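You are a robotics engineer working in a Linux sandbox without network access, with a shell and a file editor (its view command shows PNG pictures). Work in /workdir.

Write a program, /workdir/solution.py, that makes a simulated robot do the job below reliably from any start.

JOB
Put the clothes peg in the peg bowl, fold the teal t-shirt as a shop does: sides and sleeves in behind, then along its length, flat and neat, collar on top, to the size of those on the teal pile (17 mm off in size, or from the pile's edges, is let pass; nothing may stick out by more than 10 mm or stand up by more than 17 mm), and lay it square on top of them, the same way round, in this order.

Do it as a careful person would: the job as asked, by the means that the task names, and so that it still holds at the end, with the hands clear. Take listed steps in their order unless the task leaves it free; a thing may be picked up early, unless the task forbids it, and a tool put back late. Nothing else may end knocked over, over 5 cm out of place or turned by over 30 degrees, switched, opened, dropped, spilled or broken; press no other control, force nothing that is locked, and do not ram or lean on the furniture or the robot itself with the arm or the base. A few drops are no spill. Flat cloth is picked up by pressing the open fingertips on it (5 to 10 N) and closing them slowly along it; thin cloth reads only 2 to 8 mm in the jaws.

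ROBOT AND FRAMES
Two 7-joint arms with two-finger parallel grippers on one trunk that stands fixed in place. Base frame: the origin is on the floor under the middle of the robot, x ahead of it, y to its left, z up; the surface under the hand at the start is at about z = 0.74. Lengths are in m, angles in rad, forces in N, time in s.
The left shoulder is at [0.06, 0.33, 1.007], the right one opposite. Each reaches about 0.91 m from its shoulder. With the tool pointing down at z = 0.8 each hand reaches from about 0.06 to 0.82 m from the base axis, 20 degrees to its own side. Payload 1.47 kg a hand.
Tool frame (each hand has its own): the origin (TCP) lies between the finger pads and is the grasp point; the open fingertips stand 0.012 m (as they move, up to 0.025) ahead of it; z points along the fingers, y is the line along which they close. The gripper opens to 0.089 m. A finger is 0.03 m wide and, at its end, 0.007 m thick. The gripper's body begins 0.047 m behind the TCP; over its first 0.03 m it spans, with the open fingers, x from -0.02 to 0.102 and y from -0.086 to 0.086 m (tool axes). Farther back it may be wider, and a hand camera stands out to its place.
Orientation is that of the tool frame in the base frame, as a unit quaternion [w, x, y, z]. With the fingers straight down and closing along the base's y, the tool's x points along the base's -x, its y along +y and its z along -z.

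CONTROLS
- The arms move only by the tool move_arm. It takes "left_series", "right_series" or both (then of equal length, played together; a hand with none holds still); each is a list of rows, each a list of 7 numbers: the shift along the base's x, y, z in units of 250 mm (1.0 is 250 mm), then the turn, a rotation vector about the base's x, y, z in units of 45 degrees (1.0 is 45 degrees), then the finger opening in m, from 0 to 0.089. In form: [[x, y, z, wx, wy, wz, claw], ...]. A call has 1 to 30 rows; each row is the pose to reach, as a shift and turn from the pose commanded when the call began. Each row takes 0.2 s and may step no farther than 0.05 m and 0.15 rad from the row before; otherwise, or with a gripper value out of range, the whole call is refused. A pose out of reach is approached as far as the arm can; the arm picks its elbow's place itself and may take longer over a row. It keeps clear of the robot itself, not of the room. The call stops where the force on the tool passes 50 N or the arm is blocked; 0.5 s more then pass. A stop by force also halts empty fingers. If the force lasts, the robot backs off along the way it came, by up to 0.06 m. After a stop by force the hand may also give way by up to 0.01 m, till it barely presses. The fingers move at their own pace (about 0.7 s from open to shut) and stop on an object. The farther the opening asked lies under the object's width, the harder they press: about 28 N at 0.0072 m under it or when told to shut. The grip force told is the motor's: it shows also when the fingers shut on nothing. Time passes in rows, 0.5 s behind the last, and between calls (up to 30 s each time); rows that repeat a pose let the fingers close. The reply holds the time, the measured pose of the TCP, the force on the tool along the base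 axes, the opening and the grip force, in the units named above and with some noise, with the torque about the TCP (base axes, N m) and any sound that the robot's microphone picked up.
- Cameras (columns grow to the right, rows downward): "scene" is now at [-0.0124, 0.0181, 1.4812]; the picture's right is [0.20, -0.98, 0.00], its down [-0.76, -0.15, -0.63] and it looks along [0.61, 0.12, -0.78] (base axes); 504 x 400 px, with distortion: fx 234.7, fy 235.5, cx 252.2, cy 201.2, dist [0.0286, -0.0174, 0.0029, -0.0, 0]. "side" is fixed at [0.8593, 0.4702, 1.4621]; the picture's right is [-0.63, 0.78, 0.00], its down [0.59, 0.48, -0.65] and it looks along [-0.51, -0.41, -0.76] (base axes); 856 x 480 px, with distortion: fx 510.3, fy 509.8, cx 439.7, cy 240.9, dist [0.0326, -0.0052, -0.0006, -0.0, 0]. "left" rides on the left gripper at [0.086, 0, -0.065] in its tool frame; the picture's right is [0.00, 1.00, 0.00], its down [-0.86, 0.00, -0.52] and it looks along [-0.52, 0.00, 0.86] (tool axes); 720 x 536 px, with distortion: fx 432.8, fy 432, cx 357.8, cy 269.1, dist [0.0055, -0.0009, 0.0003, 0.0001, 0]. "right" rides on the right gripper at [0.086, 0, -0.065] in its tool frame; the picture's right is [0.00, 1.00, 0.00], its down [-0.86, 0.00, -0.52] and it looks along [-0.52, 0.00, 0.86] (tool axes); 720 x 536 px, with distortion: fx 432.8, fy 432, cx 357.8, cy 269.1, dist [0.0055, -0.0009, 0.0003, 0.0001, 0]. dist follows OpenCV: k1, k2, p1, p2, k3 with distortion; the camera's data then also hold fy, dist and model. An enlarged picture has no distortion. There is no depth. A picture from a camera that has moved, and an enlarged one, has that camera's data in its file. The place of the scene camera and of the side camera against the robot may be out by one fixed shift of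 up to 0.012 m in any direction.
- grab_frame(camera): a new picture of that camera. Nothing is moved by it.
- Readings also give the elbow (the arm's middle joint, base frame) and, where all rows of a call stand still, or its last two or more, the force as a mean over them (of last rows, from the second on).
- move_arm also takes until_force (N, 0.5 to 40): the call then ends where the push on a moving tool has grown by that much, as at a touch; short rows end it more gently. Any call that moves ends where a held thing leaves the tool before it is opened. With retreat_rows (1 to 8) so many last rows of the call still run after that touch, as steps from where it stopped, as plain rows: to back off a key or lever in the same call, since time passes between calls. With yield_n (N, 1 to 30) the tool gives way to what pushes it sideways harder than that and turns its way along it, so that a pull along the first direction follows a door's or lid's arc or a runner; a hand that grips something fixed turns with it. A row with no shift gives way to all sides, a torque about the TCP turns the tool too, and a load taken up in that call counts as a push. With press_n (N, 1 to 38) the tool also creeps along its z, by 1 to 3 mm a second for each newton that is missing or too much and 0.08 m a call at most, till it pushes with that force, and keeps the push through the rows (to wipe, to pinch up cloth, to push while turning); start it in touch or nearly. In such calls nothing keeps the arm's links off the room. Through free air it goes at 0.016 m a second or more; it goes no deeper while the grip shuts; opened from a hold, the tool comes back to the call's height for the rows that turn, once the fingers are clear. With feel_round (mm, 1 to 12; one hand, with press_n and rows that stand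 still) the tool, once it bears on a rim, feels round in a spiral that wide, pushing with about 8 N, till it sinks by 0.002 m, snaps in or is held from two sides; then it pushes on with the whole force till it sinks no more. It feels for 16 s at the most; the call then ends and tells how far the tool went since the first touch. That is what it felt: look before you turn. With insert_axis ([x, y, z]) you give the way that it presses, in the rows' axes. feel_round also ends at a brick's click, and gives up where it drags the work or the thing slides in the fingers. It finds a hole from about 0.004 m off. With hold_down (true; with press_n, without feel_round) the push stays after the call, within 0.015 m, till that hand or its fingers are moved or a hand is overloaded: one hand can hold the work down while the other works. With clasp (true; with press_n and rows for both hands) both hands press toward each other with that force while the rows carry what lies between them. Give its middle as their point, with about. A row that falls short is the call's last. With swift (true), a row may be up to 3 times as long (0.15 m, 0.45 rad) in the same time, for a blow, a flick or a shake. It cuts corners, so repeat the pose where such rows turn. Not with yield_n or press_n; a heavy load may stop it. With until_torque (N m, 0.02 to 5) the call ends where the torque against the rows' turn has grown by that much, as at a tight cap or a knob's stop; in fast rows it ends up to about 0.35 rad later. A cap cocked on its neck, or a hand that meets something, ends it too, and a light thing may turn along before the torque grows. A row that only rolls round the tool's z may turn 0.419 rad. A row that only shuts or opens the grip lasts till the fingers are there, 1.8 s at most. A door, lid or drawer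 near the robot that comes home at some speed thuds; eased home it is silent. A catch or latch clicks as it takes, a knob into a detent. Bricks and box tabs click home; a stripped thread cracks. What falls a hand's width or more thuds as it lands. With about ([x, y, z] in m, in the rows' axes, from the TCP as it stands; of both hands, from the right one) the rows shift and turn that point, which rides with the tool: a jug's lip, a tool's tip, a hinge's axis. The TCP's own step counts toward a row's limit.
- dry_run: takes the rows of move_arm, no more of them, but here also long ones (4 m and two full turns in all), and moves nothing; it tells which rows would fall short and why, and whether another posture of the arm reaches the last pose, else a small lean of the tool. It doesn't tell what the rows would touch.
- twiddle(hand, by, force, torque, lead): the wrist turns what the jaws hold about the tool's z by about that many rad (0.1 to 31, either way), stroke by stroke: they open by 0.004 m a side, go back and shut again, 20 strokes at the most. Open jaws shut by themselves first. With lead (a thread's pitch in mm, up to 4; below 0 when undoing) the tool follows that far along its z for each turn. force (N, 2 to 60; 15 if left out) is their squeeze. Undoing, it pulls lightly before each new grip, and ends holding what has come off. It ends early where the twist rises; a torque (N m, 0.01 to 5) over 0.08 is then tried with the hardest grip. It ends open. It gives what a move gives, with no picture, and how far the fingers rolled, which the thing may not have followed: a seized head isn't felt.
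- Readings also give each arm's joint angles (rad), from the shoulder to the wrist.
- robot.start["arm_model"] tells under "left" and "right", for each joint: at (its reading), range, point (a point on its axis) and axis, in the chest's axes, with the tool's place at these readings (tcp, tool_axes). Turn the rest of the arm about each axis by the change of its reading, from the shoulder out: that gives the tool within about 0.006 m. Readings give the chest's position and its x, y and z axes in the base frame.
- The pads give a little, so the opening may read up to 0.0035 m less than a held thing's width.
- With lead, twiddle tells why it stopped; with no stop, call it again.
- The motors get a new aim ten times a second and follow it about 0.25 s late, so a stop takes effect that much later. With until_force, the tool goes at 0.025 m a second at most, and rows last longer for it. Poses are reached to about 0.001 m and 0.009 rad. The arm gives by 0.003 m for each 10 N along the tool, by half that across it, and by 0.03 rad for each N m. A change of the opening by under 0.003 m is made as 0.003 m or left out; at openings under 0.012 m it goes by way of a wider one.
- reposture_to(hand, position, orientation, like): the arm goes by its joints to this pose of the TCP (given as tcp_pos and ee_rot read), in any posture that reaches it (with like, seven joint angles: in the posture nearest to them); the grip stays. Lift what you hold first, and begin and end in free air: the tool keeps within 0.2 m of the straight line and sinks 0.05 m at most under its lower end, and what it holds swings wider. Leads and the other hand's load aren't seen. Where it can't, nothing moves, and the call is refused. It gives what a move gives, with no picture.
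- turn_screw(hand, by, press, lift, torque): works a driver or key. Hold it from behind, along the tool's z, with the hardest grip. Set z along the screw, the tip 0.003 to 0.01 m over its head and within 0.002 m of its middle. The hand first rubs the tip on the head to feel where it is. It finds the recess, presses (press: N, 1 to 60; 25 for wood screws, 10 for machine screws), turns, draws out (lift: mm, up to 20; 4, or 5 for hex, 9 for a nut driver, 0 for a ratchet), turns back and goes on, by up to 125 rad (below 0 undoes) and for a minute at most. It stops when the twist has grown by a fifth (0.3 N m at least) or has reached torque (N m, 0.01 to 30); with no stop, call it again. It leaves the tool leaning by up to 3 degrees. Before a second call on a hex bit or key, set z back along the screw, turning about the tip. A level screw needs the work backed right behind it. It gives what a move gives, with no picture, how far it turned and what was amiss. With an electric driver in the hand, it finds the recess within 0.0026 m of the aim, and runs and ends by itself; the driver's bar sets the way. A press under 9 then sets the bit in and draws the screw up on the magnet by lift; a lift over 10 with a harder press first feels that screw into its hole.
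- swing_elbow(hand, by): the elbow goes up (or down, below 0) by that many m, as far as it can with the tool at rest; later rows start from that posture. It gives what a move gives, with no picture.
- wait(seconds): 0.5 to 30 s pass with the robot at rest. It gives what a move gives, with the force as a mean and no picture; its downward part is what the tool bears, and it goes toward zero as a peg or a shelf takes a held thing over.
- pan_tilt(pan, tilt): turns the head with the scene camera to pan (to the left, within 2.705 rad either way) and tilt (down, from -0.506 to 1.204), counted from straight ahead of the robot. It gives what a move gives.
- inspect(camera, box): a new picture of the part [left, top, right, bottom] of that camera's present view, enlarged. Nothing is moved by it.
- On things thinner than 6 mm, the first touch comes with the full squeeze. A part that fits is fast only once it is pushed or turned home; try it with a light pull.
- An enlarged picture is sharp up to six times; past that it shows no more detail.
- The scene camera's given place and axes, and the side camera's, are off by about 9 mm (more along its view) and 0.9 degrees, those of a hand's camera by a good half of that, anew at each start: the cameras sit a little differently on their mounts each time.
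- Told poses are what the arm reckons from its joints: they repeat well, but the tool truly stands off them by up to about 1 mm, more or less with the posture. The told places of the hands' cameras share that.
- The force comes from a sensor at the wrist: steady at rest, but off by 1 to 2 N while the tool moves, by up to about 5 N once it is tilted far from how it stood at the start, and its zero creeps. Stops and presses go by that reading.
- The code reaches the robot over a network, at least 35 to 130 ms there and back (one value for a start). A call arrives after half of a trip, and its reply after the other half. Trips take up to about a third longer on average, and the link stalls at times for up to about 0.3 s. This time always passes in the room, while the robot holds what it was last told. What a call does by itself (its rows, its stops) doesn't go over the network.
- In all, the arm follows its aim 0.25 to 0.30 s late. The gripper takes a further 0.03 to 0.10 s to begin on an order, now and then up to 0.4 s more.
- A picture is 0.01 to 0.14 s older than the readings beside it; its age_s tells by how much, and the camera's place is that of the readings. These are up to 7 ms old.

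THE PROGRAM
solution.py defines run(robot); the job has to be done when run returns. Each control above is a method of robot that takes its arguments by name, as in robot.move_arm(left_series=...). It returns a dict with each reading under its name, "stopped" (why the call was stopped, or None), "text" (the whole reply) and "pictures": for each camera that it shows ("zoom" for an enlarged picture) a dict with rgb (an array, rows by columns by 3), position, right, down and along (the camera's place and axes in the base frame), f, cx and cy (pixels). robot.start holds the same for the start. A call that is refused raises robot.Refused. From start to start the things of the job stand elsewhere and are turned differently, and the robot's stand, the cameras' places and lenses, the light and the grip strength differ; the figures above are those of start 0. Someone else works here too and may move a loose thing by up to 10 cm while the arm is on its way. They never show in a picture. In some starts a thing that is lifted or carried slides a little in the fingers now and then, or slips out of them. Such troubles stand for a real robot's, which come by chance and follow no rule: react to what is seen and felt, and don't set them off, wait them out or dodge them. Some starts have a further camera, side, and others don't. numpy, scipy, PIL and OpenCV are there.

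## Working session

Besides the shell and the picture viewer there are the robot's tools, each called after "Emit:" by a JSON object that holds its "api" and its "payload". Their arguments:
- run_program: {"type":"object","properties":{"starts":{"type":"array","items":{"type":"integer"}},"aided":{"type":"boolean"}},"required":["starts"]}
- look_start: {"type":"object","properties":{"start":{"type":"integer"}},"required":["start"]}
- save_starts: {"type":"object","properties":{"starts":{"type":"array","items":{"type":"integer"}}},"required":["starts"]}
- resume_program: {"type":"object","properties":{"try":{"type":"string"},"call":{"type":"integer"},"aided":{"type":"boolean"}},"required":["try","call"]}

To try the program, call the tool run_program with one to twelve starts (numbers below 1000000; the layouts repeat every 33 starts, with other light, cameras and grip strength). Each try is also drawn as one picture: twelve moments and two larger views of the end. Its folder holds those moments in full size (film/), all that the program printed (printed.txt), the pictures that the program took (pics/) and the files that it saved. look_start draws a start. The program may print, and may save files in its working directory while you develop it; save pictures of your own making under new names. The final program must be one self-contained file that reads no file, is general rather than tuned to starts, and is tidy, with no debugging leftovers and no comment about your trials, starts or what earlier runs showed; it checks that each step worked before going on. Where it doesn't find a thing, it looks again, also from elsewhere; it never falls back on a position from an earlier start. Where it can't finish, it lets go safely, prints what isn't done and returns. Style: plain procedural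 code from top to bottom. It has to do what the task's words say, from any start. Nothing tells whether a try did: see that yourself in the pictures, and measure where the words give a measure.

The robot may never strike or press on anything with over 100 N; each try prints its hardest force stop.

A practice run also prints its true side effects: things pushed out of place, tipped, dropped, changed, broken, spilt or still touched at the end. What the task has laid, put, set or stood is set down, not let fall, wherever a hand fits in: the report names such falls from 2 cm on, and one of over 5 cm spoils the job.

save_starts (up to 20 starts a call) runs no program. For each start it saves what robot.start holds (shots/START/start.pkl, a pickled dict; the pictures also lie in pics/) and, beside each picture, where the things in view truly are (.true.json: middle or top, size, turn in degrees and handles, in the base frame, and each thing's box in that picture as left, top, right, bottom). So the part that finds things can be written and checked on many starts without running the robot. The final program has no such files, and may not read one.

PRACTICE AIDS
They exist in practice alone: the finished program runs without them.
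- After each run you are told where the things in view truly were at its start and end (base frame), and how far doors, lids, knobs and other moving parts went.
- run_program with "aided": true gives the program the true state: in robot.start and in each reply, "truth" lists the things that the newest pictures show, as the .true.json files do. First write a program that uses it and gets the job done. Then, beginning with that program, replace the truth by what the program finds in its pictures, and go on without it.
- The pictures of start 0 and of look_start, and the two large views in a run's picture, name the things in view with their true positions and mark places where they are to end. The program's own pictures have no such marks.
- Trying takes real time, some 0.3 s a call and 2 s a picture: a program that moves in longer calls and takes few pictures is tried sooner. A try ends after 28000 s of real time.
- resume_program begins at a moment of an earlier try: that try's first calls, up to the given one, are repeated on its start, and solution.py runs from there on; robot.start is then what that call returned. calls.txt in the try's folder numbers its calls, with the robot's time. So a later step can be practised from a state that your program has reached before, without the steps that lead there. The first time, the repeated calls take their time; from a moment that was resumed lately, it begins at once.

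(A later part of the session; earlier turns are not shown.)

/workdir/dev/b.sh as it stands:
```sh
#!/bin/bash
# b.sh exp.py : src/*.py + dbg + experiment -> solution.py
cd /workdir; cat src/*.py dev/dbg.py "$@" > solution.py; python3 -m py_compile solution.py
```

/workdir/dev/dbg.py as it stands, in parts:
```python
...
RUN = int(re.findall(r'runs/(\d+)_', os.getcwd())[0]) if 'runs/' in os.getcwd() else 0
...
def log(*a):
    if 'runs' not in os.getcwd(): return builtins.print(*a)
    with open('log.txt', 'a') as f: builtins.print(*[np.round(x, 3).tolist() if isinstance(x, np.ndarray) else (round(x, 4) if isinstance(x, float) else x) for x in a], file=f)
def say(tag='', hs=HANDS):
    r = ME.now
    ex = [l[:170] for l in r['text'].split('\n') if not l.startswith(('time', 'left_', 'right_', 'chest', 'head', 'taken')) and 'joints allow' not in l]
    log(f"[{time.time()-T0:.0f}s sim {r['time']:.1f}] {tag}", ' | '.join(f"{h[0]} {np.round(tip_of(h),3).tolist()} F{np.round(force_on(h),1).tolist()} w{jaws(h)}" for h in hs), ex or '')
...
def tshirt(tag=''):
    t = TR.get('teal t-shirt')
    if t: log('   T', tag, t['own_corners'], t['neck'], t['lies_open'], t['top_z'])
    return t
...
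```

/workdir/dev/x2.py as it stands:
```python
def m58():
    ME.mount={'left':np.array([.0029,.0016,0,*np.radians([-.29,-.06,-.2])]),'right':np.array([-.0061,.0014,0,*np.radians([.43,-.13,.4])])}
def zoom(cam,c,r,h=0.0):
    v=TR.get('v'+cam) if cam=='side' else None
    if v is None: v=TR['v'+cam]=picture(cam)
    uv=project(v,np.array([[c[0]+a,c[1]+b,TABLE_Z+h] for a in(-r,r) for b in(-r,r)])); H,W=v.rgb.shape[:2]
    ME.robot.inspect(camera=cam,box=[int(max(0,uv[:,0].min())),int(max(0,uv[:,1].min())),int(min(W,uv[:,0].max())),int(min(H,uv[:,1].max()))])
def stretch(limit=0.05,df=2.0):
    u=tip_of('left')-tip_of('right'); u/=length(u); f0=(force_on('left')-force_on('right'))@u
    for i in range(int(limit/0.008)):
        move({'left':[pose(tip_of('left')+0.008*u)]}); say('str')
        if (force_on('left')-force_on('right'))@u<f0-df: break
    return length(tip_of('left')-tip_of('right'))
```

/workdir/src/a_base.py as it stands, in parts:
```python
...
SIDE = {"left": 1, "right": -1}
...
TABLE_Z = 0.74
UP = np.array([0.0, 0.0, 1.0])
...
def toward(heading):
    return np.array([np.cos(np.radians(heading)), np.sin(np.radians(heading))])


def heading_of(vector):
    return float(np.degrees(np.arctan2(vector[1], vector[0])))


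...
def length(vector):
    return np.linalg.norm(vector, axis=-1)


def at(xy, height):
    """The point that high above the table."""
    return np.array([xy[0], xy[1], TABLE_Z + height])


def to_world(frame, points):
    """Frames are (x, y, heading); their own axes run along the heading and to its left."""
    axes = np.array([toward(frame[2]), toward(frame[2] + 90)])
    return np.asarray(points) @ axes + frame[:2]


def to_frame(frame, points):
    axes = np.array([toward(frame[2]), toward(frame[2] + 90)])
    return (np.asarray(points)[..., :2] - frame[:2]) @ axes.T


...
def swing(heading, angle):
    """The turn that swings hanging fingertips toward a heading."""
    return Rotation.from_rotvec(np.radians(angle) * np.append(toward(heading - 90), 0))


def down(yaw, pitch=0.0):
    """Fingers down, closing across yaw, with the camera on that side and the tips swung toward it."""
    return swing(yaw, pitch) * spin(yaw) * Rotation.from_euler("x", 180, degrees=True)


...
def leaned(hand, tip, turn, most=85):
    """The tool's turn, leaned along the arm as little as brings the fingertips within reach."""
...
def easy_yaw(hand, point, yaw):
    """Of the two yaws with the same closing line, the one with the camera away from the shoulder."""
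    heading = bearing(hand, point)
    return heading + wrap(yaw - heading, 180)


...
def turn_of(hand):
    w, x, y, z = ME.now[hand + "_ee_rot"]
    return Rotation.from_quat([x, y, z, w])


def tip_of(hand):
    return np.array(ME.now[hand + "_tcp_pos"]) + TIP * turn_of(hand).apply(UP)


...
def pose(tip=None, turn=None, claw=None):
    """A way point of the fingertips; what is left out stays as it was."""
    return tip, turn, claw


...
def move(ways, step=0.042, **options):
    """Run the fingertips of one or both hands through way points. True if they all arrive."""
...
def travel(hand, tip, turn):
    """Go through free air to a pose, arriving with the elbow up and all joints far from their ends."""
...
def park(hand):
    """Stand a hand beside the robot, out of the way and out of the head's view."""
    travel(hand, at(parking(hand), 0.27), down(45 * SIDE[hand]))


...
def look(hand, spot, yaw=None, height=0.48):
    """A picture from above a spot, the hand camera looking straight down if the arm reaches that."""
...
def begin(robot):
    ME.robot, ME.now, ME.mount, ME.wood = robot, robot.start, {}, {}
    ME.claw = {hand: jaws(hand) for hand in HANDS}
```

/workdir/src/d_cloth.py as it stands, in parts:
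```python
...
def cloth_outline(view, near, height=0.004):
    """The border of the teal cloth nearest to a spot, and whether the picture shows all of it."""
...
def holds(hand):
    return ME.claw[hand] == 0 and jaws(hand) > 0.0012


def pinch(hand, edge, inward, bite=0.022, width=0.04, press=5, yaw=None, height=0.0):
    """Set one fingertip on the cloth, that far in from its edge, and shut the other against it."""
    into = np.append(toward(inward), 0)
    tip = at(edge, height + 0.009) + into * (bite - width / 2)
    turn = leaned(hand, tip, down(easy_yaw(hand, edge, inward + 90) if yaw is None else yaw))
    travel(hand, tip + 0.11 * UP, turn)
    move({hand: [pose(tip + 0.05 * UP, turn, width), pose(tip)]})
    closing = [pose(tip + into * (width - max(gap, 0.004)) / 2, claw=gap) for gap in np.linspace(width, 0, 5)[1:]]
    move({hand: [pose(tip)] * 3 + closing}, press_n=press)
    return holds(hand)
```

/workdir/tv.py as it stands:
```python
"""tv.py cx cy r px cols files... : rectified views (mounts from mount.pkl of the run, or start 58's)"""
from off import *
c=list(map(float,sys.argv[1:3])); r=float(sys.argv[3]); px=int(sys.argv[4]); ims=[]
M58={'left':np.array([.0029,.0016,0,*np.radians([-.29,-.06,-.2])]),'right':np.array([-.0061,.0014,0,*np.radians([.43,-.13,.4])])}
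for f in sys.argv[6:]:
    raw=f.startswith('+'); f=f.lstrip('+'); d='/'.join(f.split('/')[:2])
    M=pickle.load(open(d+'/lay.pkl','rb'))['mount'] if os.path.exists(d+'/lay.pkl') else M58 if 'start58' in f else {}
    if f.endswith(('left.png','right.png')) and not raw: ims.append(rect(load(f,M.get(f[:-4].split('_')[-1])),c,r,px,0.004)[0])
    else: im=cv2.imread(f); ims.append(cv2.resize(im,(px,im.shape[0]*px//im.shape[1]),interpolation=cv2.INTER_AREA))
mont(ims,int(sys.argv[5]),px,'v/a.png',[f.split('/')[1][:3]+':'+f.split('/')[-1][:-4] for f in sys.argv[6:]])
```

View /workdir/v/a.png

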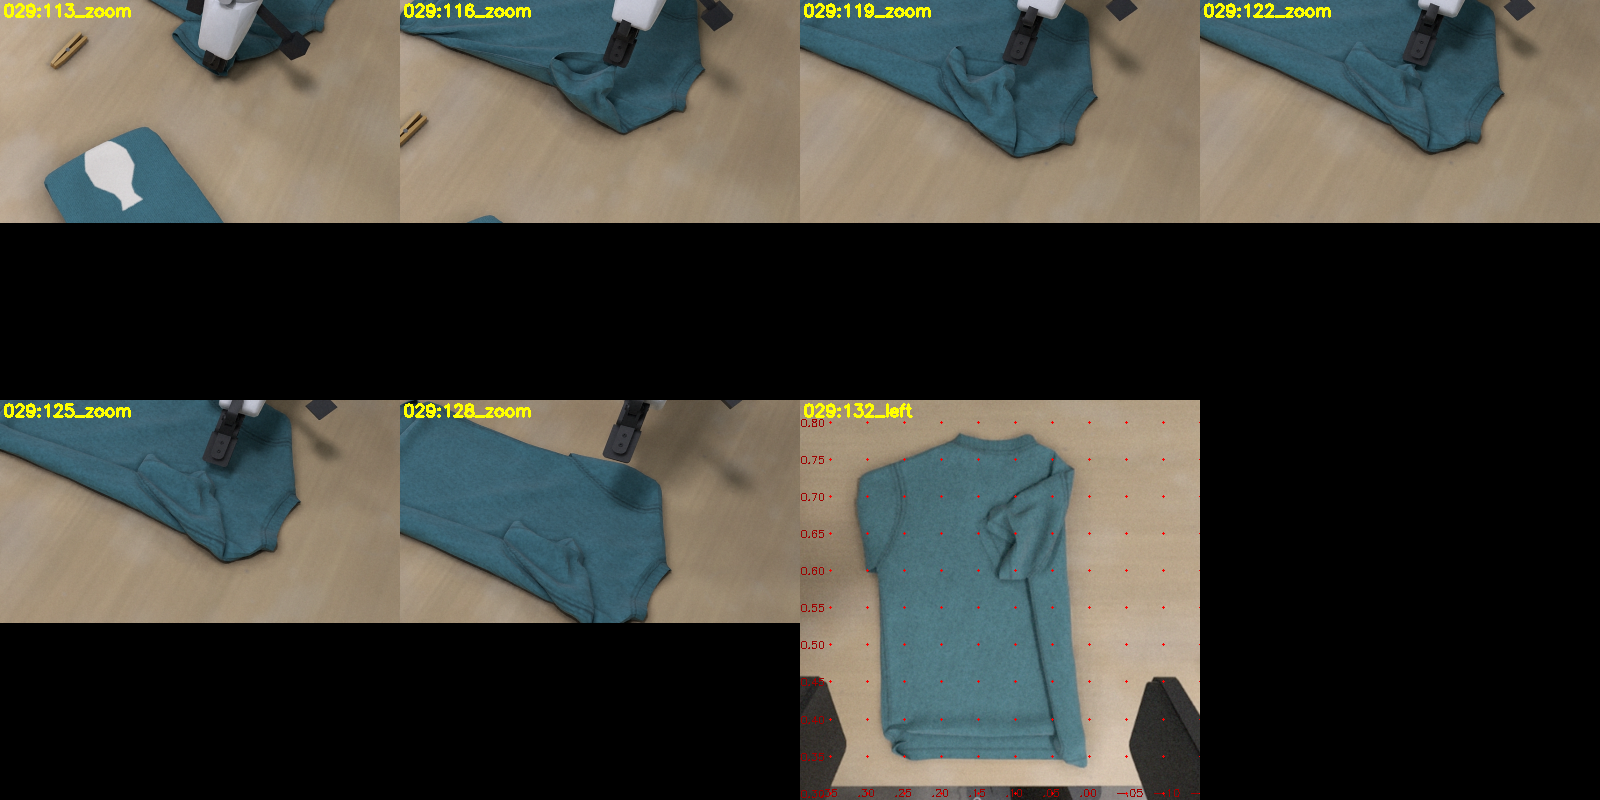

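```bash
cd /workdir && cat > dev/x5.py <<'E'
def outline_now(hand, near, yaw=None, height=0.48):
    v=look(hand,near,yaw,height); return cloth_outline(v,np.array(near))[0]
def fold_in(hand, edge, goal, inward, bite=0.02, land=0.018, tilt=35, rise=0.7, short=0.017, **kw):
    ok=pinch(hand,edge,inward,bite=bite,**kw); say('pinch',[hand])
    start=tip_of(hand)[:2]; turn=turn_of(hand); way=heading_of(goal-edge)
    end=goal-short*toward(way)
    R=length(end-start)/2; pts=[]
    for a in (30,60,90,120,150,180):
        s=(1-np.cos(np.radians(a)))/2; s=0.5*s+0.5*a/180
        tip=at(start+(end-start)*s, rise*R*np.sin(np.radians(a))+land*a/180)
        pts.append(pose(tip,leaned(hand,tip,swing(way,-tilt*a/180)*turn)))
    move({hand:pts},step=0.03)
    t=tip_of(hand); back=-turn_of(hand).apply(UP); f=np.append(toward(way),0); turn=turn_of(hand); top=t+0.05*back+0.02*f+0.06*UP
    move({hand:[pose(t+0.008*UP+0.005*f,claw=0.026),pose(t+0.008*UP+0.01*f),pose(t+0.04*back+0.015*f,leaned(hand,t+0.04*back+0.015*f,turn)),pose(top,leaned(hand,top,turn))]},step=0.03)
    return ok
E
cat > dev/x6.py <<'E'
def run(robot):
    begin(robot); m58(); V=RUN-30
    F=np.array([0.345,0.127,0.0]); H=0.091
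    o=outline_now('left',(0.56,0.127),0); tshirt()
    h='left'
    for s in (-1,1):
        L=to_frame(F,o); lo=L[(L[:,0]<0.06)&(L[:,0]>0.03)]; far=(s*lo[:,1]).max(); e=np.array([0.04,s*far])
        g=np.array([e[0],s*(2*(H-0.008)-far)]); log(e,g)
        fold_in(h,to_world(F,e),to_world(F,g),F[2]-90*s,land=0.012)
        o=outline_now(h,(0.56,0.127),0); tshirt()
        L=to_frame(F,o); up=L[(L[:,0]>0.2)]; far=(s*up[:,1]).max(); e=up[s*up[:,1]>far-0.012].mean(0); e[1]=s*far
        g=np.array([e[0],s*(2*H-far)]); log(e,g)
        fold_in(h,to_world(F,e),to_world(F,g),F[2]-90*s,land=0.018 if s<0 else 0.028)
        o=outline_now(h,(0.56,0.127),0); tshirt()
    zoom('side',(0.56,0.127),0.22)
E
dev/b.sh dev/x2.py dev/x5.py dev/x6.py
```

```text
(no output)
```

Emit:
{"api": "resume_program", "payload": {"try": "023_start58", "call": 79, "aided": true}}

```text
start 58: the program ran to its end; ended at 190 s after 37 calls; force stops 0; side effects: none; picture: runs/030_start58/film.png
truly, at the start (base frame, m): clothes peg middle [0.476, -0.195, 0.746], turned -96.0 degrees; peg bowl middle [0.387, -0.428, 0.763], turned 103.0 degrees; teal t-shirt middle [0.549, 0.022, 0.766], its own corners (two of the hem, then the upper outer ends) [[0.564, 0.011, 0.741], [0.546, 0.075, 0.741], [0.534, 0.116, 0.745], [0.594, -0.066, 0.741]], the middle of its top edge [0.577, 0.133, 0.741], 24% lying open
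truly, at the end (base frame, m): clothes peg middle [0.476, -0.195, 0.746], turned -96.0 degrees; peg bowl middle [0.387, -0.428, 0.763], turned 103.0 degrees; teal t-shirt middle [0.566, 0.128, 0.749], its own corners (two of the hem, then the upper outer ends) [[0.354, 0.106, 0.758], [0.368, 0.169, 0.744], [0.648, 0.192, 0.774], [0.638, 0.151, 0.757]], the middle of its top edge [0.77, 0.124, 0.742], 55% lying open
```

```bash
cd /workdir && d=runs/030_start58; cut -c1-230 $d/log.txt; python3 tv.py 0.56 0.12 0.25 400 3  $(ls $d/pics/1*_left.png | sort | tail -4) $(ls $d/pics/1*_zoom.png | sort | tail -1)
```

```text
   T  [[0.356, -0.041, 0.756], [0.374, 0.249, 0.754], [0.665, 0.274, 0.741], [0.69, -0.084, 0.75]] [0.776, 0.125, 0.742] 0.92 0.769
[0.04, -0.166] [0.04, 0.0]
[11s sim 136.1] pinch l [0.386, -0.023, 0.744] F[0.2, -0.5, 2.3] w0.0032 
   T  [[0.354, 0.111, 0.76], [0.375, 0.249, 0.754], [0.665, 0.274, 0.741], [0.64, -0.087, 0.75]] [0.772, 0.121, 0.744] 0.81 0.773
[0.284, -0.22] [0.284, 0.038]
[36s sim 151.9] pinch l [0.629, -0.078, 0.743] F[0.2, -1.1, 4.2] w0.0023 
   T  [[0.355, 0.112, 0.76], [0.375, 0.249, 0.754], [0.665, 0.274, 0.741], [0.639, 0.15, 0.758]] [0.772, 0.122, 0.742] 0.72 0.774
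[0.04, 0.152] [0.04, 0.014]
[61s sim 167.5] pinch l [0.385, 0.262, 0.743] F[0.3, 1.2, 2.5] w0.0029 
   T  [[0.354, 0.107, 0.758], [0.367, 0.17, 0.744], [0.649, 0.257, 0.741], [0.638, 0.151, 0.758]] [0.771, 0.124, 0.743] 0.6 0.774
[0.329, 0.171] [0.329, 0.011]
[82s sim 180.8] pinch l [0.675, 0.282, 0.744] F[0.3, 1.4, 4.2] w0.004 
   T  [[0.354, 0.106, 0.758], [0.368, 0.169, 0.744], [0.648, 0.192, 0.774], [0.638, 0.151, 0.757]] [0.77, 0.124, 0.742] 0.55 0.78
```

View /workdir/v/a.png

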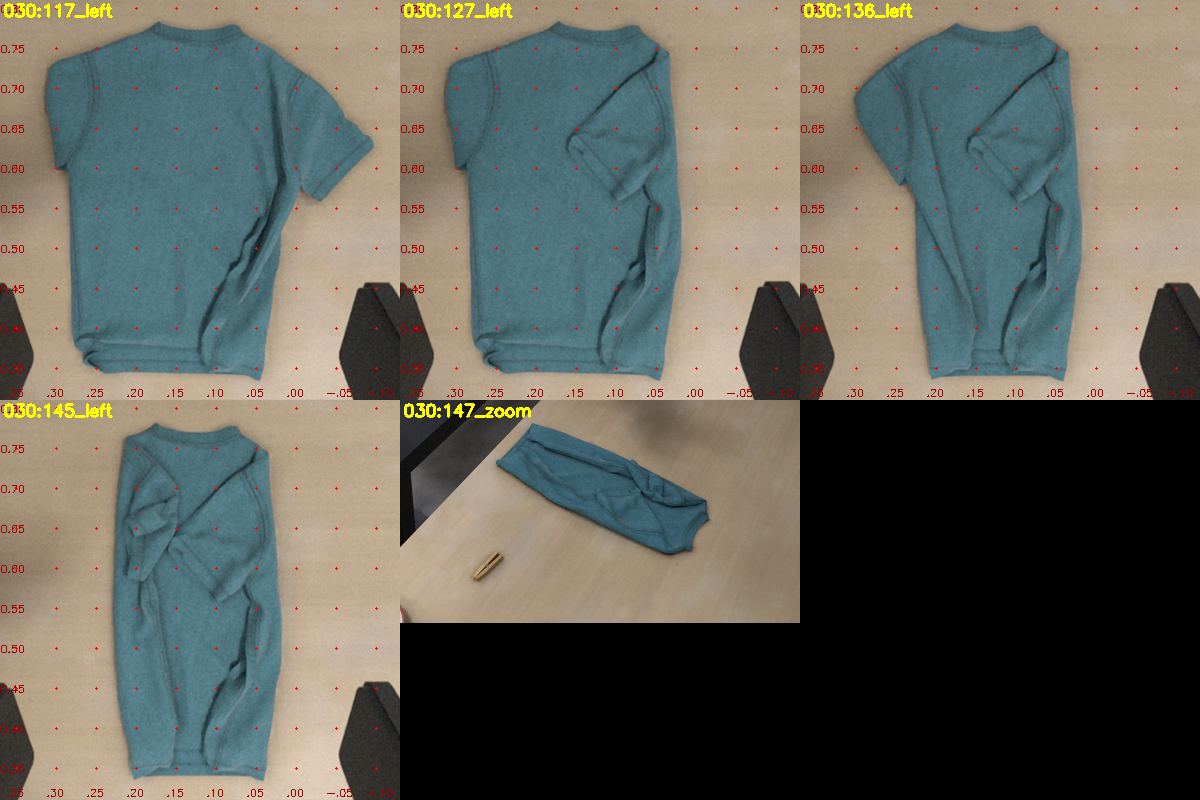

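```bash
cd /workdir && tail -1 runs/029_start58/calls.txt; cat > dev/x6.py <<'E'
def drag(hand,start,end,press=2.0,claw=0.0,yaw=None,h=0.012):
    way=heading_of(end-start); tip=at(start,h); turn=leaned(hand,tip,down(easy_yaw(hand,start,way+90) if yaw is None else yaw))
    travel(hand,tip+0.1*UP,turn); move({hand:[pose(tip+0.04*UP,turn,claw),pose(tip+0.015*UP)]})
    move({hand:[pose(at(start,0.0))]},step=0.01,until_force=press); say('touch',[hand]); z=tip_of(hand)[2]-TABLE_Z
    move({hand:[pose(at(end,z))]},step=0.015); say('dragged',[hand])
    move({hand:[pose(at(end,0.08))]})
def run(robot):
    begin(robot); m58(); V=RUN-31
    h='left'
    if V==0: drag(h,np.array([0.385,0.025]),np.array([0.385,0.095]),1.5)
    if V==1:
        log(pinch(h,np.array([0.375,0.052]),-90,bite=0.018,press=1.5,height=0.003)); say('',[h]); t=tip_of(h)
        move({h:[pose(t+[0,0.01,0.02]),pose(t+[0,0.04,0.03]),pose(t+[0,0.07,0.015])]},step=0.02); zoom('side',(0.38,0.08),0.1)
        move({h:[pose(claw=0.026),pose(t+[0,0.075,0.08])]})
    if V==2: fold_in(h,np.array([0.375,0.005]),np.array([0.375,0.085]),90,bite=0.03,land=0.012,short=0.03,tilt=0,width=0.05)
    o=outline_now(h,(0.56,0.127),0); tshirt()
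E
dev/b.sh dev/x2.py dev/x5.py dev/x6.py
```

```text
106 148.0 s grab_frame
```

Emit:
{"api": "resume_program", "payload": {"try": "029_start58", "call": 106, "aided": true}}

```text
start 58: the program ran to its end; ended at 159 s after 8 calls; force stops 0; side effects: none; picture: runs/031_start58/film.png
truly, at the start (base frame, m): clothes peg middle [0.476, -0.195, 0.746], turned -96.0 degrees; peg bowl middle [0.387, -0.428, 0.763], turned 103.0 degrees; teal t-shirt middle [0.549, 0.022, 0.766], its own corners (two of the hem, then the upper outer ends) [[0.564, 0.011, 0.741], [0.546, 0.075, 0.741], [0.534, 0.116, 0.745], [0.594, -0.066, 0.741]], the middle of its top edge [0.577, 0.133, 0.741], 24% lying open
truly, at the end (base frame, m): clothes peg middle [0.476, -0.195, 0.746], turned -96.0 degrees; peg bowl middle [0.387, -0.428, 0.763], turned 103.0 degrees; teal t-shirt middle [0.573, 0.151, 0.747], its own corners (two of the hem, then the upper outer ends) [[0.353, 0.112, 0.749], [0.379, 0.252, 0.754], [0.665, 0.274, 0.741], [0.662, 0.136, 0.76]], the middle of its top edge [0.773, 0.122, 0.743], 69% lying open
```

Emit:
{"api": "resume_program", "payload": {"try": "029_start58", "call": 106, "aided": true}}

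```text
start 58: the program ran to its end; ended at 161 s after 10 calls; force stops 0; side effects: none; picture: runs/032_start58/film.png
truly, at the start (base frame, m): clothes peg middle [0.476, -0.195, 0.746], turned -96.0 degrees; peg bowl middle [0.387, -0.428, 0.763], turned 103.0 degrees; teal t-shirt middle [0.549, 0.022, 0.766], its own corners (two of the hem, then the upper outer ends) [[0.564, 0.011, 0.741], [0.546, 0.075, 0.741], [0.534, 0.116, 0.745], [0.594, -0.066, 0.741]], the middle of its top edge [0.577, 0.133, 0.741], 24% lying open
truly, at the end (base frame, m): clothes peg middle [0.476, -0.195, 0.746], turned -96.0 degrees; peg bowl middle [0.387, -0.428, 0.763], turned 103.0 degrees; teal t-shirt middle [0.572, 0.147, 0.747], its own corners (two of the hem, then the upper outer ends) [[0.356, 0.112, 0.744], [0.374, 0.248, 0.754], [0.665, 0.274, 0.741], [0.662, 0.135, 0.76]], the middle of its top edge [0.773, 0.122, 0.743], 70% lying open
```

Emit:
{"api": "resume_program", "payload": {"try": "029_start58", "call": 106, "aided": true}}

```text
start 58: the program ran to its end; ended at 159 s after 8 calls; force stops 0; side effects: none; picture: runs/033_start58/film.png
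truly, at the start (base frame, m): clothes peg middle [0.476, -0.195, 0.746], turned -96.0 degrees; peg bowl middle [0.387, -0.428, 0.763], turned 103.0 degrees; teal t-shirt middle [0.549, 0.022, 0.766], its own corners (two of the hem, then the upper outer ends) [[0.564, 0.011, 0.741], [0.546, 0.075, 0.741], [0.534, 0.116, 0.745], [0.594, -0.066, 0.741]], the middle of its top edge [0.577, 0.133, 0.741], 24% lying open
truly, at the end (base frame, m): clothes peg middle [0.476, -0.195, 0.746], turned -96.0 degrees; peg bowl middle [0.387, -0.428, 0.763], turned 103.0 degrees; teal t-shirt middle [0.573, 0.144, 0.747], its own corners (two of the hem, then the upper outer ends) [[0.346, 0.068, 0.748], [0.373, 0.243, 0.754], [0.664, 0.274, 0.741], [0.663, 0.135, 0.76]], the middle of its top edge [0.775, 0.125, 0.743], 71% lying open
```

```bash
cd /workdir && for r in 031 032 033; do cut -c1-200 runs/${r}_start58/log.txt; done; python3 tv.py 0.56 0.12 0.25 400 3 $(for r in 031 032 033; do ls runs/${r}_start58/pics/1*_left.png | sort | tail -1; done)
```

```text
[36s sim 152.2] touch l [0.385, 0.026, 0.748] F[0.0, 0.1, 0.3] w0.0 ["stopped in row 3 (left hand): the force on the tool changed by as much as was asked; the commanded pose now lies on the row's line
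[41s sim 153.8] dragged l [0.385, 0.095, 0.748] F[-0.2, 0.2, 0.3] w0.0 
   T  [[0.353, 0.112, 0.749], [0.379, 0.252, 0.754], [0.665, 0.274, 0.741], [0.662, 0.136, 0.76]] [0.773, 0.122, 0.743] 0.69 0.777
True
[9s sim 153.6]  l [0.375, 0.035, 0.749] F[0.2, 0.7, 0.9] w0.0029 
   T  [[0.356, 0.112, 0.744], [0.374, 0.248, 0.754], [0.665, 0.274, 0.741], [0.662, 0.135, 0.76]] [0.773, 0.122, 0.743] 0.7 0.774
[9s sim 152.7] pinch l [0.376, 0.03, 0.746] F[-0.6, -1.4, 5.1] w0.0065 
   T  [[0.346, 0.068, 0.748], [0.373, 0.243, 0.754], [0.664, 0.274, 0.741], [0.663, 0.135, 0.76]] [0.775, 0.125, 0.743] 0.71 0.775
```

View /workdir/v/a.png

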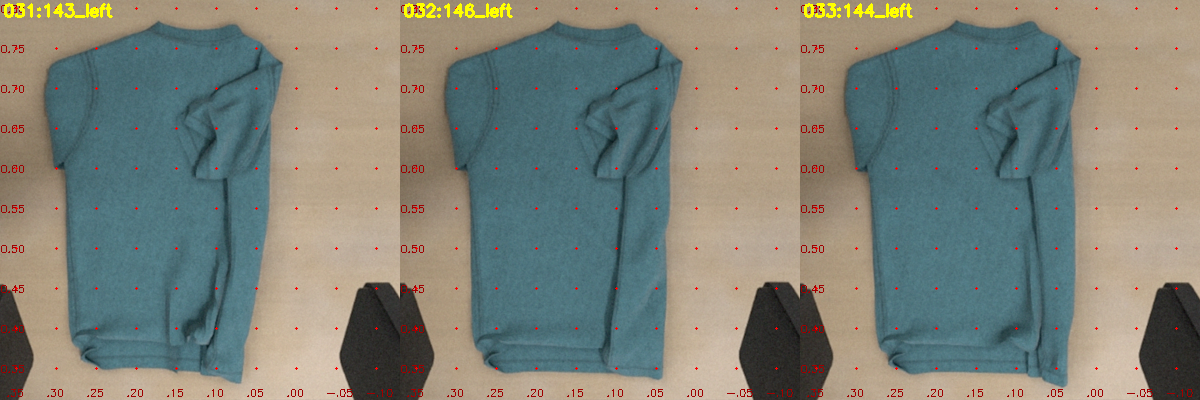

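```bash
cd /workdir
tail -1 runs/032_start58/calls.txt; cat >> dev/x5.py <<'E'
def draw_flap(h,edge,inward,by):
    log(pinch(h,edge,inward+180,bite=0.018,press=1.5,height=0.003)); say('flap',[h]); t=tip_of(h); f=np.append(toward(inward),0)
    move({h:[pose(t+0.15*by*f+0.02*UP),pose(t+0.6*by*f+0.03*UP),pose(t+by*f+0.012*UP)]},step=0.02)
    move({h:[pose(claw=0.026),pose(t+(by+0.005)*f+0.08*UP)]})
E
cat > dev/x6.py <<'E'
def run(robot):
    begin(robot); m58()
    F=np.array([0.345,0.125,0.0]); H=0.091; h='left'; s=1
    o=outline_now(h,(0.56,0.127),0)
    L=to_frame(F,o); side=(s*L[(L[:,0]<0.08)&(L[:,0]>0.05),1]).max()
    up=L[(L[:,0]>0.2)]; far=(s*up[:,1]).max(); e=up[s*up[:,1]>far-0.012].mean(0); e[1]=s*far
    g=np.array([e[0]+0.01,s*(2*H-far)]); log(e,g)
    fold_in(h,to_world(F,e),to_world(F,g),F[2]-90*s,land=0.028,short=0.022)
    o=outline_now(h,(0.56,0.127),0); tshirt(); L=to_frame(F,o)
    now=(s*L[(L[:,0]<0.06)&(L[:,0]>0.03),1]).max(); log(side,now)
    if now>side-0.015: fold_in(h,to_world(F,[0.045,s*now]),to_world(F,[0.04,s*(2*(H-0.006)-side)]),F[2]-90*s,land=0.012)
    else: draw_flap(h,to_world(F,[0.04,s*(2*now-side+0.005)]),F[2]-90*s,2*(now-H+0.006))
    o=outline_now(h,(0.56,0.127),0); tshirt()
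E
dev/b.sh dev/x2.py dev/x5.py dev/x6.py
```

```text
116 160.7 s grab_frame
```

Emit:
{"api": "resume_program", "payload": {"try": "032_start58", "call": 116, "aided": true}}

```text
start 58: the program ran to its end; ended at 193 s after 19 calls; force stops 0; side effects: none; picture: runs/034_start58/film.png
truly, at the start (base frame, m): clothes peg middle [0.476, -0.195, 0.746], turned -96.0 degrees; peg bowl middle [0.387, -0.428, 0.763], turned 103.0 degrees; teal t-shirt middle [0.549, 0.022, 0.766], its own corners (two of the hem, then the upper outer ends) [[0.564, 0.011, 0.741], [0.546, 0.075, 0.741], [0.534, 0.116, 0.745], [0.594, -0.066, 0.741]], the middle of its top edge [0.577, 0.133, 0.741], 24% lying open
truly, at the end (base frame, m): clothes peg middle [0.476, -0.195, 0.746], turned -96.0 degrees; peg bowl middle [0.387, -0.428, 0.763], turned 103.0 degrees; teal t-shirt middle [0.574, 0.126, 0.749], its own corners (two of the hem, then the upper outer ends) [[0.357, 0.106, 0.744], [0.384, 0.159, 0.745], [0.678, 0.183, 0.771], [0.663, 0.132, 0.76]], the middle of its top edge [0.774, 0.122, 0.743], 52% lying open
```

```bash
cd /workdir && for r in 034; do cut -c1-200 runs/${r}_start58/log.txt; tail -1 runs/${r}_start58/calls.txt; done; python3 tv.py 0.56 0.12 0.25 400 3 $(ls runs/034_start58/pics/1*_left.png | sort | tail -2)
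```

```text
[0.323, 0.185] [0.333, -0.003]
[34s sim 169.3] pinch l [0.669, 0.294, 0.746] F[-0.3, 1.1, 3.8] w0.0029 
   T  [[0.359, 0.116, 0.744], [0.399, 0.251, 0.755], [0.678, 0.183, 0.771], [0.662, 0.132, 0.76]] [0.774, 0.122, 0.743] 0.56 0.774
0.154 0.145
[58s sim 184.4] pinch l [0.392, 0.253, 0.743] F[-0.7, 1.8, 5.6] w0.0029 
   T  [[0.357, 0.106, 0.744], [0.384, 0.159, 0.745], [0.678, 0.183, 0.771], [0.663, 0.132, 0.76]] [0.774, 0.122, 0.743] 0.52 0.774
135 192.6 s grab_frame
```

View /workdir/v/a.png

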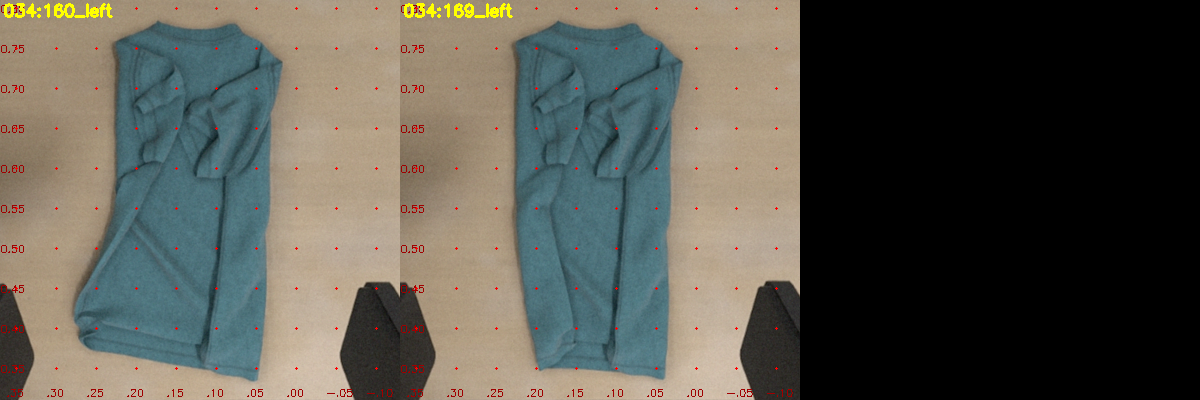

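```bash
cd /workdir && cat > dev/x6.py <<'E'
def run(robot):
    begin(robot); m58(); V=RUN-35
    if V==0: fold_in('left',np.array([0.345,0.125]),np.array([0.755,0.127]),0,bite=0.025,width=0.045,land=0.035,tilt=20,rise=0.55,short=0.022,yaw=-90)
    if V in(1,2):
        if V==1:
            G={'left':(0.35,0.175),'right':(0.338,0.07)}
            for h in ('right','left'):
                log(pinch(h,np.array(G[h]),0,bite=0.028,width=0.05,yaw=90*SIDE[h],height=0.005)); say('',[h])
                if h=='right': move({h:[pose(tip_of(h)+0.005*UP,swing(90,20)*turn_of(h))]})
        else:
            G={'left':0}; log(pinch('left',np.array([0.368,0.125]),90,bite=0.044,width=0.088,yaw=0,height=0.005)); say('',['left'])
        ways={}
        for h in G:
            start=tip_of(h)[:2]; turn=turn_of(h); end=np.array([0.733,start[1]+(0.003 if V==1 else -0.04)]); R=length(end-start)/2; pts=[]
            for a in (30,60,90,120,150,180):
                s=(1-np.cos(np.radians(a)))/2; s=0.5*s+0.5*a/180
                tip=at(start+(end-start)*s, 0.55*R*np.sin(np.radians(a))+0.035*a/180)
                pts.append(pose(tip,leaned(h,tip,swing(0,-20*a/180)*turn)))
            ways[h]=pts
        move(ways,step=0.03); say('landed'); zoom('side',(0.66,0.127),0.15)
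        move({h:[pose(tip_of(h)+[0.005,0,0.008],leaned(h,tip_of(h)+[0.02,0,0.008],turn_of(h)),0.03 if V==1 else 0.08),pose(tip_of(h)+[0.01,0,0.008]),pose(tip_of(h)+[0.01,0,0.1])] for h in G})
        if V==1: park('right')
    o=outline_now('left',(0.66,0.127),0,0.35); log(tshirt()); zoom('side',(0.66,0.127),0.15)
E
dev/b.sh dev/x2.py dev/x5.py dev/x6.py
```

```text
(no output)
```

Emit:
{"api": "resume_program", "payload": {"try": "034_start58", "call": 135, "aided": true}}

```text
start 58: the program ran to its end; ended at 210 s after 10 calls; force stops 0; side effects: none; picture: runs/035_start58/film.png
truly, at the start (base frame, m): clothes peg middle [0.476, -0.195, 0.746], turned -96.0 degrees; peg bowl middle [0.387, -0.428, 0.763], turned 103.0 degrees; teal t-shirt middle [0.549, 0.022, 0.766], its own corners (two of the hem, then the upper outer ends) [[0.564, 0.011, 0.741], [0.546, 0.075, 0.741], [0.534, 0.116, 0.745], [0.594, -0.066, 0.741]], the middle of its top edge [0.577, 0.133, 0.741], 24% lying open
truly, at the end (base frame, m): clothes peg middle [0.476, -0.195, 0.746], turned -96.0 degrees; peg bowl middle [0.387, -0.428, 0.763], turned 103.0 degrees; teal t-shirt middle [0.574, 0.126, 0.749], its own corners (two of the hem, then the upper outer ends) [[0.369, 0.115, 0.747], [0.384, 0.161, 0.745], [0.678, 0.183, 0.771], [0.662, 0.132, 0.76]], the middle of its top edge [0.774, 0.122, 0.743], 52% lying open
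```

Emit:
{"api": "resume_program", "payload": {"try": "034_start58", "call": 135, "aided": true}}

```text
start 58: the program ran to its end; ended at 220 s after 16 calls; force stops 0; side effects: none; picture: runs/036_start58/film.png
truly, at the start (base frame, m): clothes peg middle [0.476, -0.195, 0.746], turned -96.0 degrees; peg bowl middle [0.387, -0.428, 0.763], turned 103.0 degrees; teal t-shirt middle [0.549, 0.022, 0.766], its own corners (two of the hem, then the upper outer ends) [[0.564, 0.011, 0.741], [0.546, 0.075, 0.741], [0.534, 0.116, 0.745], [0.594, -0.066, 0.741]], the middle of its top edge [0.577, 0.133, 0.741], 24% lying open
truly, at the end (base frame, m): clothes peg middle [0.476, -0.195, 0.746], turned -96.0 degrees; peg bowl middle [0.387, -0.428, 0.763], turned 103.0 degrees; teal t-shirt middle [0.637, 0.132, 0.756], its own corners (two of the hem, then the upper outer ends) [[0.549, 0.09, 0.755], [0.668, 0.171, 0.765], [0.691, 0.184, 0.765], [0.672, 0.132, 0.759]], the middle of its top edge [0.781, 0.115, 0.742], 32% lying open
```

Emit:
{"api": "resume_program", "payload": {"try": "034_start58", "call": 135, "aided": true}}

```text
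start 58: the program ran to its end; ended at 209 s after 11 calls; force stops 0; side effects: none; picture: runs/037_start58/film.png
truly, at the start (base frame, m): clothes peg middle [0.476, -0.195, 0.746], turned -96.0 degrees; peg bowl middle [0.387, -0.428, 0.763], turned 103.0 degrees; teal t-shirt middle [0.549, 0.022, 0.766], its own corners (two of the hem, then the upper outer ends) [[0.564, 0.011, 0.741], [0.546, 0.075, 0.741], [0.534, 0.116, 0.745], [0.594, -0.066, 0.741]], the middle of its top edge [0.577, 0.133, 0.741], 24% lying open
truly, at the end (base frame, m): clothes peg middle [0.476, -0.195, 0.746], turned -96.0 degrees; peg bowl middle [0.387, -0.428, 0.763], turned 103.0 degrees; teal t-shirt middle [0.663, 0.122, 0.755], its own corners (two of the hem, then the upper outer ends) [[0.707, 0.138, 0.766], [0.77, 0.125, 0.764], [0.702, 0.187, 0.759], [0.672, 0.129, 0.753]], the middle of its top edge [0.775, 0.122, 0.744], 27% lying open
```

```bash
cd /workdir && for r in 035 036 037; do grep -v '^   T' runs/${r}_start58/log.txt| cut -c1-260; tail -1 runs/${r}_start58/calls.txt; done; python3 tv.py 0.66 0.12 0.16 440 3 $(for r in 035 036 037; do ls runs/${r}_start58/pics/*_left.png | sort | tail -1; done) $(for r in 035 036 037; do ls runs/${r}_start58/pics/*_zoom.png | sort | tail -1; done)
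```

```text
[62s sim 198.6] pinch l [0.369, 0.125, 0.742] F[-0.6, 0.1, 1.9] w0.0007 
{'name': 'teal t-shirt', 'centre': [0.574, 0.126, 0.749], 'corners': [[0.344, 0.042, 0.745], [0.736, 0.024, 0.746], [0.755, 0.219, 0.754], [0.351, 0.194, 0.742]], 'top_z': 0.774, 'own_corners': [[0.369, 0.115, 0.747], [0.384, 0.161, 0.745], [0.678, 0.183, 0.77
145 210.0 s inspect
False
[10s sim 199.5]  r [0.364, 0.07, 0.747] F[-0.2, 0.0, -0.2] w0.0 
True
[30s sim 206.1]  l [0.376, 0.176, 0.747] F[-0.1, 0.1, -0.1] w0.0016 
[53s sim 210.7] landed l [0.733, 0.179, 0.775] F[-0.3, 0.0, 0.1] w0.0016 | r [0.733, 0.074, 0.775] F[0.1, 0.1, 0.0] w0.0 
{'name': 'teal t-shirt', 'centre': [0.637, 0.132, 0.756], 'corners': [[0.526, 0.061, 0.766], [0.731, 0.014, 0.749], [0.771, 0.214, 0.748], [0.577, 0.246, 0.767]], 'top_z': 0.806, 'own_corners': [[0.549, 0.09, 0.755], [0.668, 0.171, 0.765], [0.691, 0.184, 0.765
151 220.3 s inspect
True
[9s sim 197.9]  l [0.368, 0.167, 0.743] F[0.2, 1.1, 4.3] w0.0196 
[22s sim 202.2] landed l [0.733, 0.127, 0.774] F[0.0, 0.1, -0.1] w0.0032 | r [0.22, -0.6, 1.01] F[-0.2, 0.1, -0.1] w0.0239 
{'name': 'teal t-shirt', 'centre': [0.663, 0.122, 0.755], 'corners': [[0.567, 0.029, 0.756], [0.733, 0.018, 0.75], [0.757, 0.219, 0.752], [0.591, 0.225, 0.76]], 'top_z': 0.797, 'own_corners': [[0.707, 0.138, 0.766], [0.77, 0.125, 0.764], [0.702, 0.187, 0.759],
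146 208.8 s inspect
```

View /workdir/v/a.png

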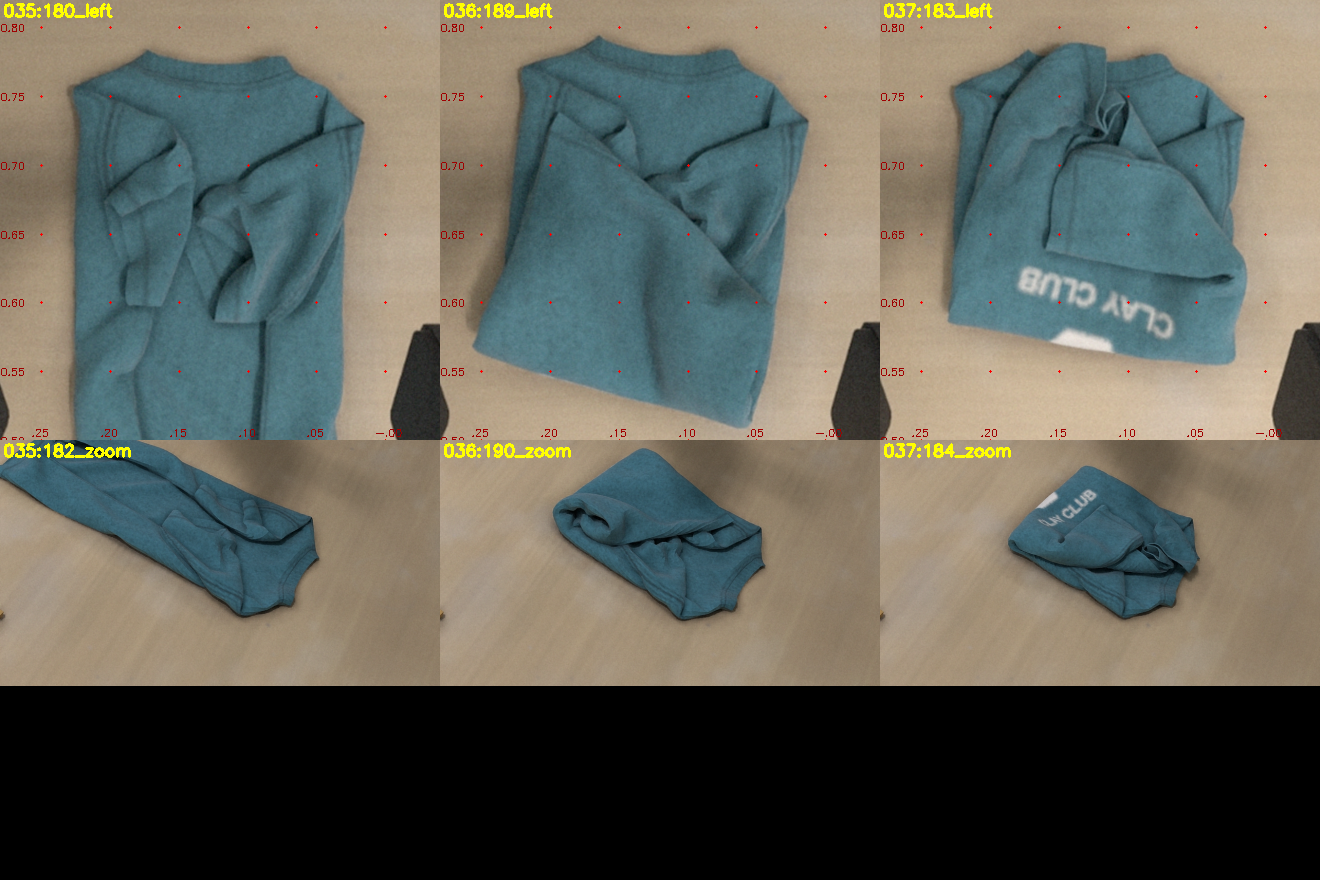

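```bash
cd /workdir && python3 - <<'E'
s=open('src/d_cloth.py').read()
s=s[:s.index("def pinch")]+'''def pinch(hand, edge, inward, bite=0.022, width=0.04, press=5, yaw=None, height=0.0, turn=None, draw=0.0):
    """Set one fingertip on the cloth, that far in from its edge, and shut the other against it."""
    into = np.append(toward(inward), 0)
    tip = at(edge, height + 0.009) + into * (bite - width / 2)
    turn = leaned(hand, tip, turn or down(easy_yaw(hand, edge, inward + 90) if yaw is None else yaw))
    travel(hand, tip + 0.11 * UP, turn)
    move({hand: [pose(tip + 0.05 * UP, turn, width), pose(tip + 0.008 * UP)]})
    if press > 3:
        move({hand: [pose(at(tip, -0.008))]}, step=0.01, until_force=3.5)
        tip = tip_of(hand)
    closing = [pose(tip + into * (1 - draw) * (width - max(gap, 0.004)) / 2, claw=gap) for gap in np.linspace(width, 0, 5)[1:]]
    move({hand: [pose(tip)] * 3 + closing}, press_n=press)
    return holds(hand)
'''
open('src/d_cloth.py','w').write(s)
E
cat > dev/x6.py <<'E'
def run(robot):
    begin(robot); m58(); V=RUN-38
    G={'left':(0.35,0.175),'right':(0.338,0.07)}
    for h in ('right','left'):
        if V==0: log(pinch(h,np.array(G[h]),0,bite=0.028,width=0.05,height=0.008,turn=down(90*SIDE[h],-15),press=7))
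        if V==1: log(pinch(h,np.array(G[h])+[0.003,0],0,bite=0.04,width=0.035,height=0.008,turn=down(90*SIDE[h],-15),press=7))
        say('',[h])
    zoom('side',(0.37,0.127),0.1)
    ways={}
    for h in G:
        start=tip_of(h)[:2]; turn=turn_of(h); end=np.array([0.728,start[1]+0.003]); R=length(end-start)/2; pts=[]
        for a in (30,60,90,120,150,180):
            s=(1-np.cos(np.radians(a)))/2; s=0.5*s+0.5*a/180
            tip=at(start+(end-start)*s, 0.55*R*np.sin(np.radians(a))+0.035*a/180)
            pts.append(pose(tip,leaned(h,tip,swing(0,-20*a/180)*turn)))
        ways[h]=pts
    move(ways,step=0.03); say('landed'); zoom('side',(0.66,0.127),0.15)
    move({h:[pose(tip_of(h)+[0.005,0,0.008],leaned(h,tip_of(h)+[0.02,0,0.008],turn_of(h)),0.03),pose(tip_of(h)+[0.01,0,0.008]),pose(tip_of(h)+[0.01,0,0.1])] for h in G})
    park('right')
    o=outline_now('left',(0.66,0.127),0,0.35); t=tshirt(); log(t['corners']); zoom('side',(0.66,0.127),0.15)
E
dev/b.sh dev/x2.py dev/x5.py dev/x6.py
```

```text
(no output)
```

Emit:
{"api": "resume_program", "payload": {"try": "034_start58", "call": 135, "aided": true}}

```text
start 58: the program ran to its end; ended at 224 s after 18 calls; force stops 0; side effects: none; picture: runs/038_start58/film.png
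truly, at the start (base frame, m): clothes peg middle [0.476, -0.195, 0.746], turned -96.0 degrees; peg bowl middle [0.387, -0.428, 0.763], turned 103.0 degrees; teal t-shirt middle [0.549, 0.022, 0.766], its own corners (two of the hem, then the upper outer ends) [[0.564, 0.011, 0.741], [0.546, 0.075, 0.741], [0.534, 0.116, 0.745], [0.594, -0.066, 0.741]], the middle of its top edge [0.577, 0.133, 0.741], 24% lying open
truly, at the end (base frame, m): clothes peg middle [0.476, -0.195, 0.746], turned -96.0 degrees; peg bowl middle [0.387, -0.428, 0.763], turned 103.0 degrees; teal t-shirt middle [0.65, 0.13, 0.755], its own corners (two of the hem, then the upper outer ends) [[0.731, 0.112, 0.755], [0.706, 0.172, 0.766], [0.695, 0.185, 0.756], [0.669, 0.131, 0.758]], the middle of its top edge [0.776, 0.12, 0.742], 30% lying open
```

Emit:
{"api": "resume_program", "payload": {"try": "034_start58", "call": 135, "aided": true}}

```text
start 58: the program ran to its end; ended at 224 s after 18 calls; force stops 0; side effects: none; picture: runs/039_start58/film.png
truly, at the start (base frame, m): clothes peg middle [0.476, -0.195, 0.746], turned -96.0 degrees; peg bowl middle [0.387, -0.428, 0.763], turned 103.0 degrees; teal t-shirt middle [0.549, 0.022, 0.766], its own corners (two of the hem, then the upper outer ends) [[0.564, 0.011, 0.741], [0.546, 0.075, 0.741], [0.534, 0.116, 0.745], [0.594, -0.066, 0.741]], the middle of its top edge [0.577, 0.133, 0.741], 24% lying open
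truly, at the end (base frame, m): clothes peg middle [0.476, -0.195, 0.746], turned -96.0 degrees; peg bowl middle [0.387, -0.428, 0.763], turned 103.0 degrees; teal t-shirt middle [0.661, 0.125, 0.756], its own corners (two of the hem, then the upper outer ends) [[0.74, 0.117, 0.77], [0.731, 0.17, 0.772], [0.692, 0.187, 0.758], [0.676, 0.13, 0.757]], the middle of its top edge [0.78, 0.125, 0.742], 28% lying open
```

```bash
cd /workdir && for r in 038 039; do cat runs/${r}_start58/log.txt| cut -c1-220; tail -1 runs/${r}_start58/calls.txt; done; python3 tv.py 0.66 0.12 0.16 400 4 $(for r in 038 039; do ls runs/${r}_start58/pics/*_zoom.png | sort | tail -3; ls runs/${r}_start58/pics/*_left.png | sort | tail -1; done)
```

```text
True
[17s sim 201.1]  r [0.365, 0.072, 0.746] F[-1.9, -0.4, 7.1] w0.0023 
True
[46s sim 208.6]  l [0.378, 0.174, 0.746] F[-2.5, -0.5, 11.0] w0.0036 
[71s sim 213.8] landed l [0.727, 0.178, 0.773] F[0.0, 0.0, 0.3] w0.004 | r [0.727, 0.075, 0.776] F[-0.3, -0.1, -0.3] w0.0023 
   T  [[0.731, 0.112, 0.755], [0.706, 0.172, 0.766], [0.695, 0.185, 0.756], [0.669, 0.131, 0.758]] [0.776, 0.12, 0.742] 0.3 0.785
[[0.56, 0.045, 0.759], [0.731, 0.017, 0.749], [0.76, 0.219, 0.748], [0.563, 0.232, 0.753]]
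153 223.9 s inspect
True
[18s sim 200.8]  r [0.379, 0.072, 0.749] F[-1.7, -0.3, 6.1] w0.002 
True
[48s sim 208.2]  l [0.392, 0.174, 0.749] F[-2.5, -0.2, 8.8] w0.0049 
[68s sim 212.6] landed l [0.727, 0.178, 0.773] F[0.0, -0.5, -0.4] w0.0023 | r [0.728, 0.075, 0.775] F[-0.3, 0.1, 0.1] w0.0016 
   T  [[0.74, 0.117, 0.77], [0.731, 0.17, 0.772], [0.692, 0.187, 0.758], [0.676, 0.13, 0.757]] [0.78, 0.125, 0.742] 0.28 0.795
[[0.576, 0.222, 0.749], [0.586, 0.027, 0.753], [0.743, 0.02, 0.75], [0.757, 0.221, 0.751]]
153 223.6 s inspect
```

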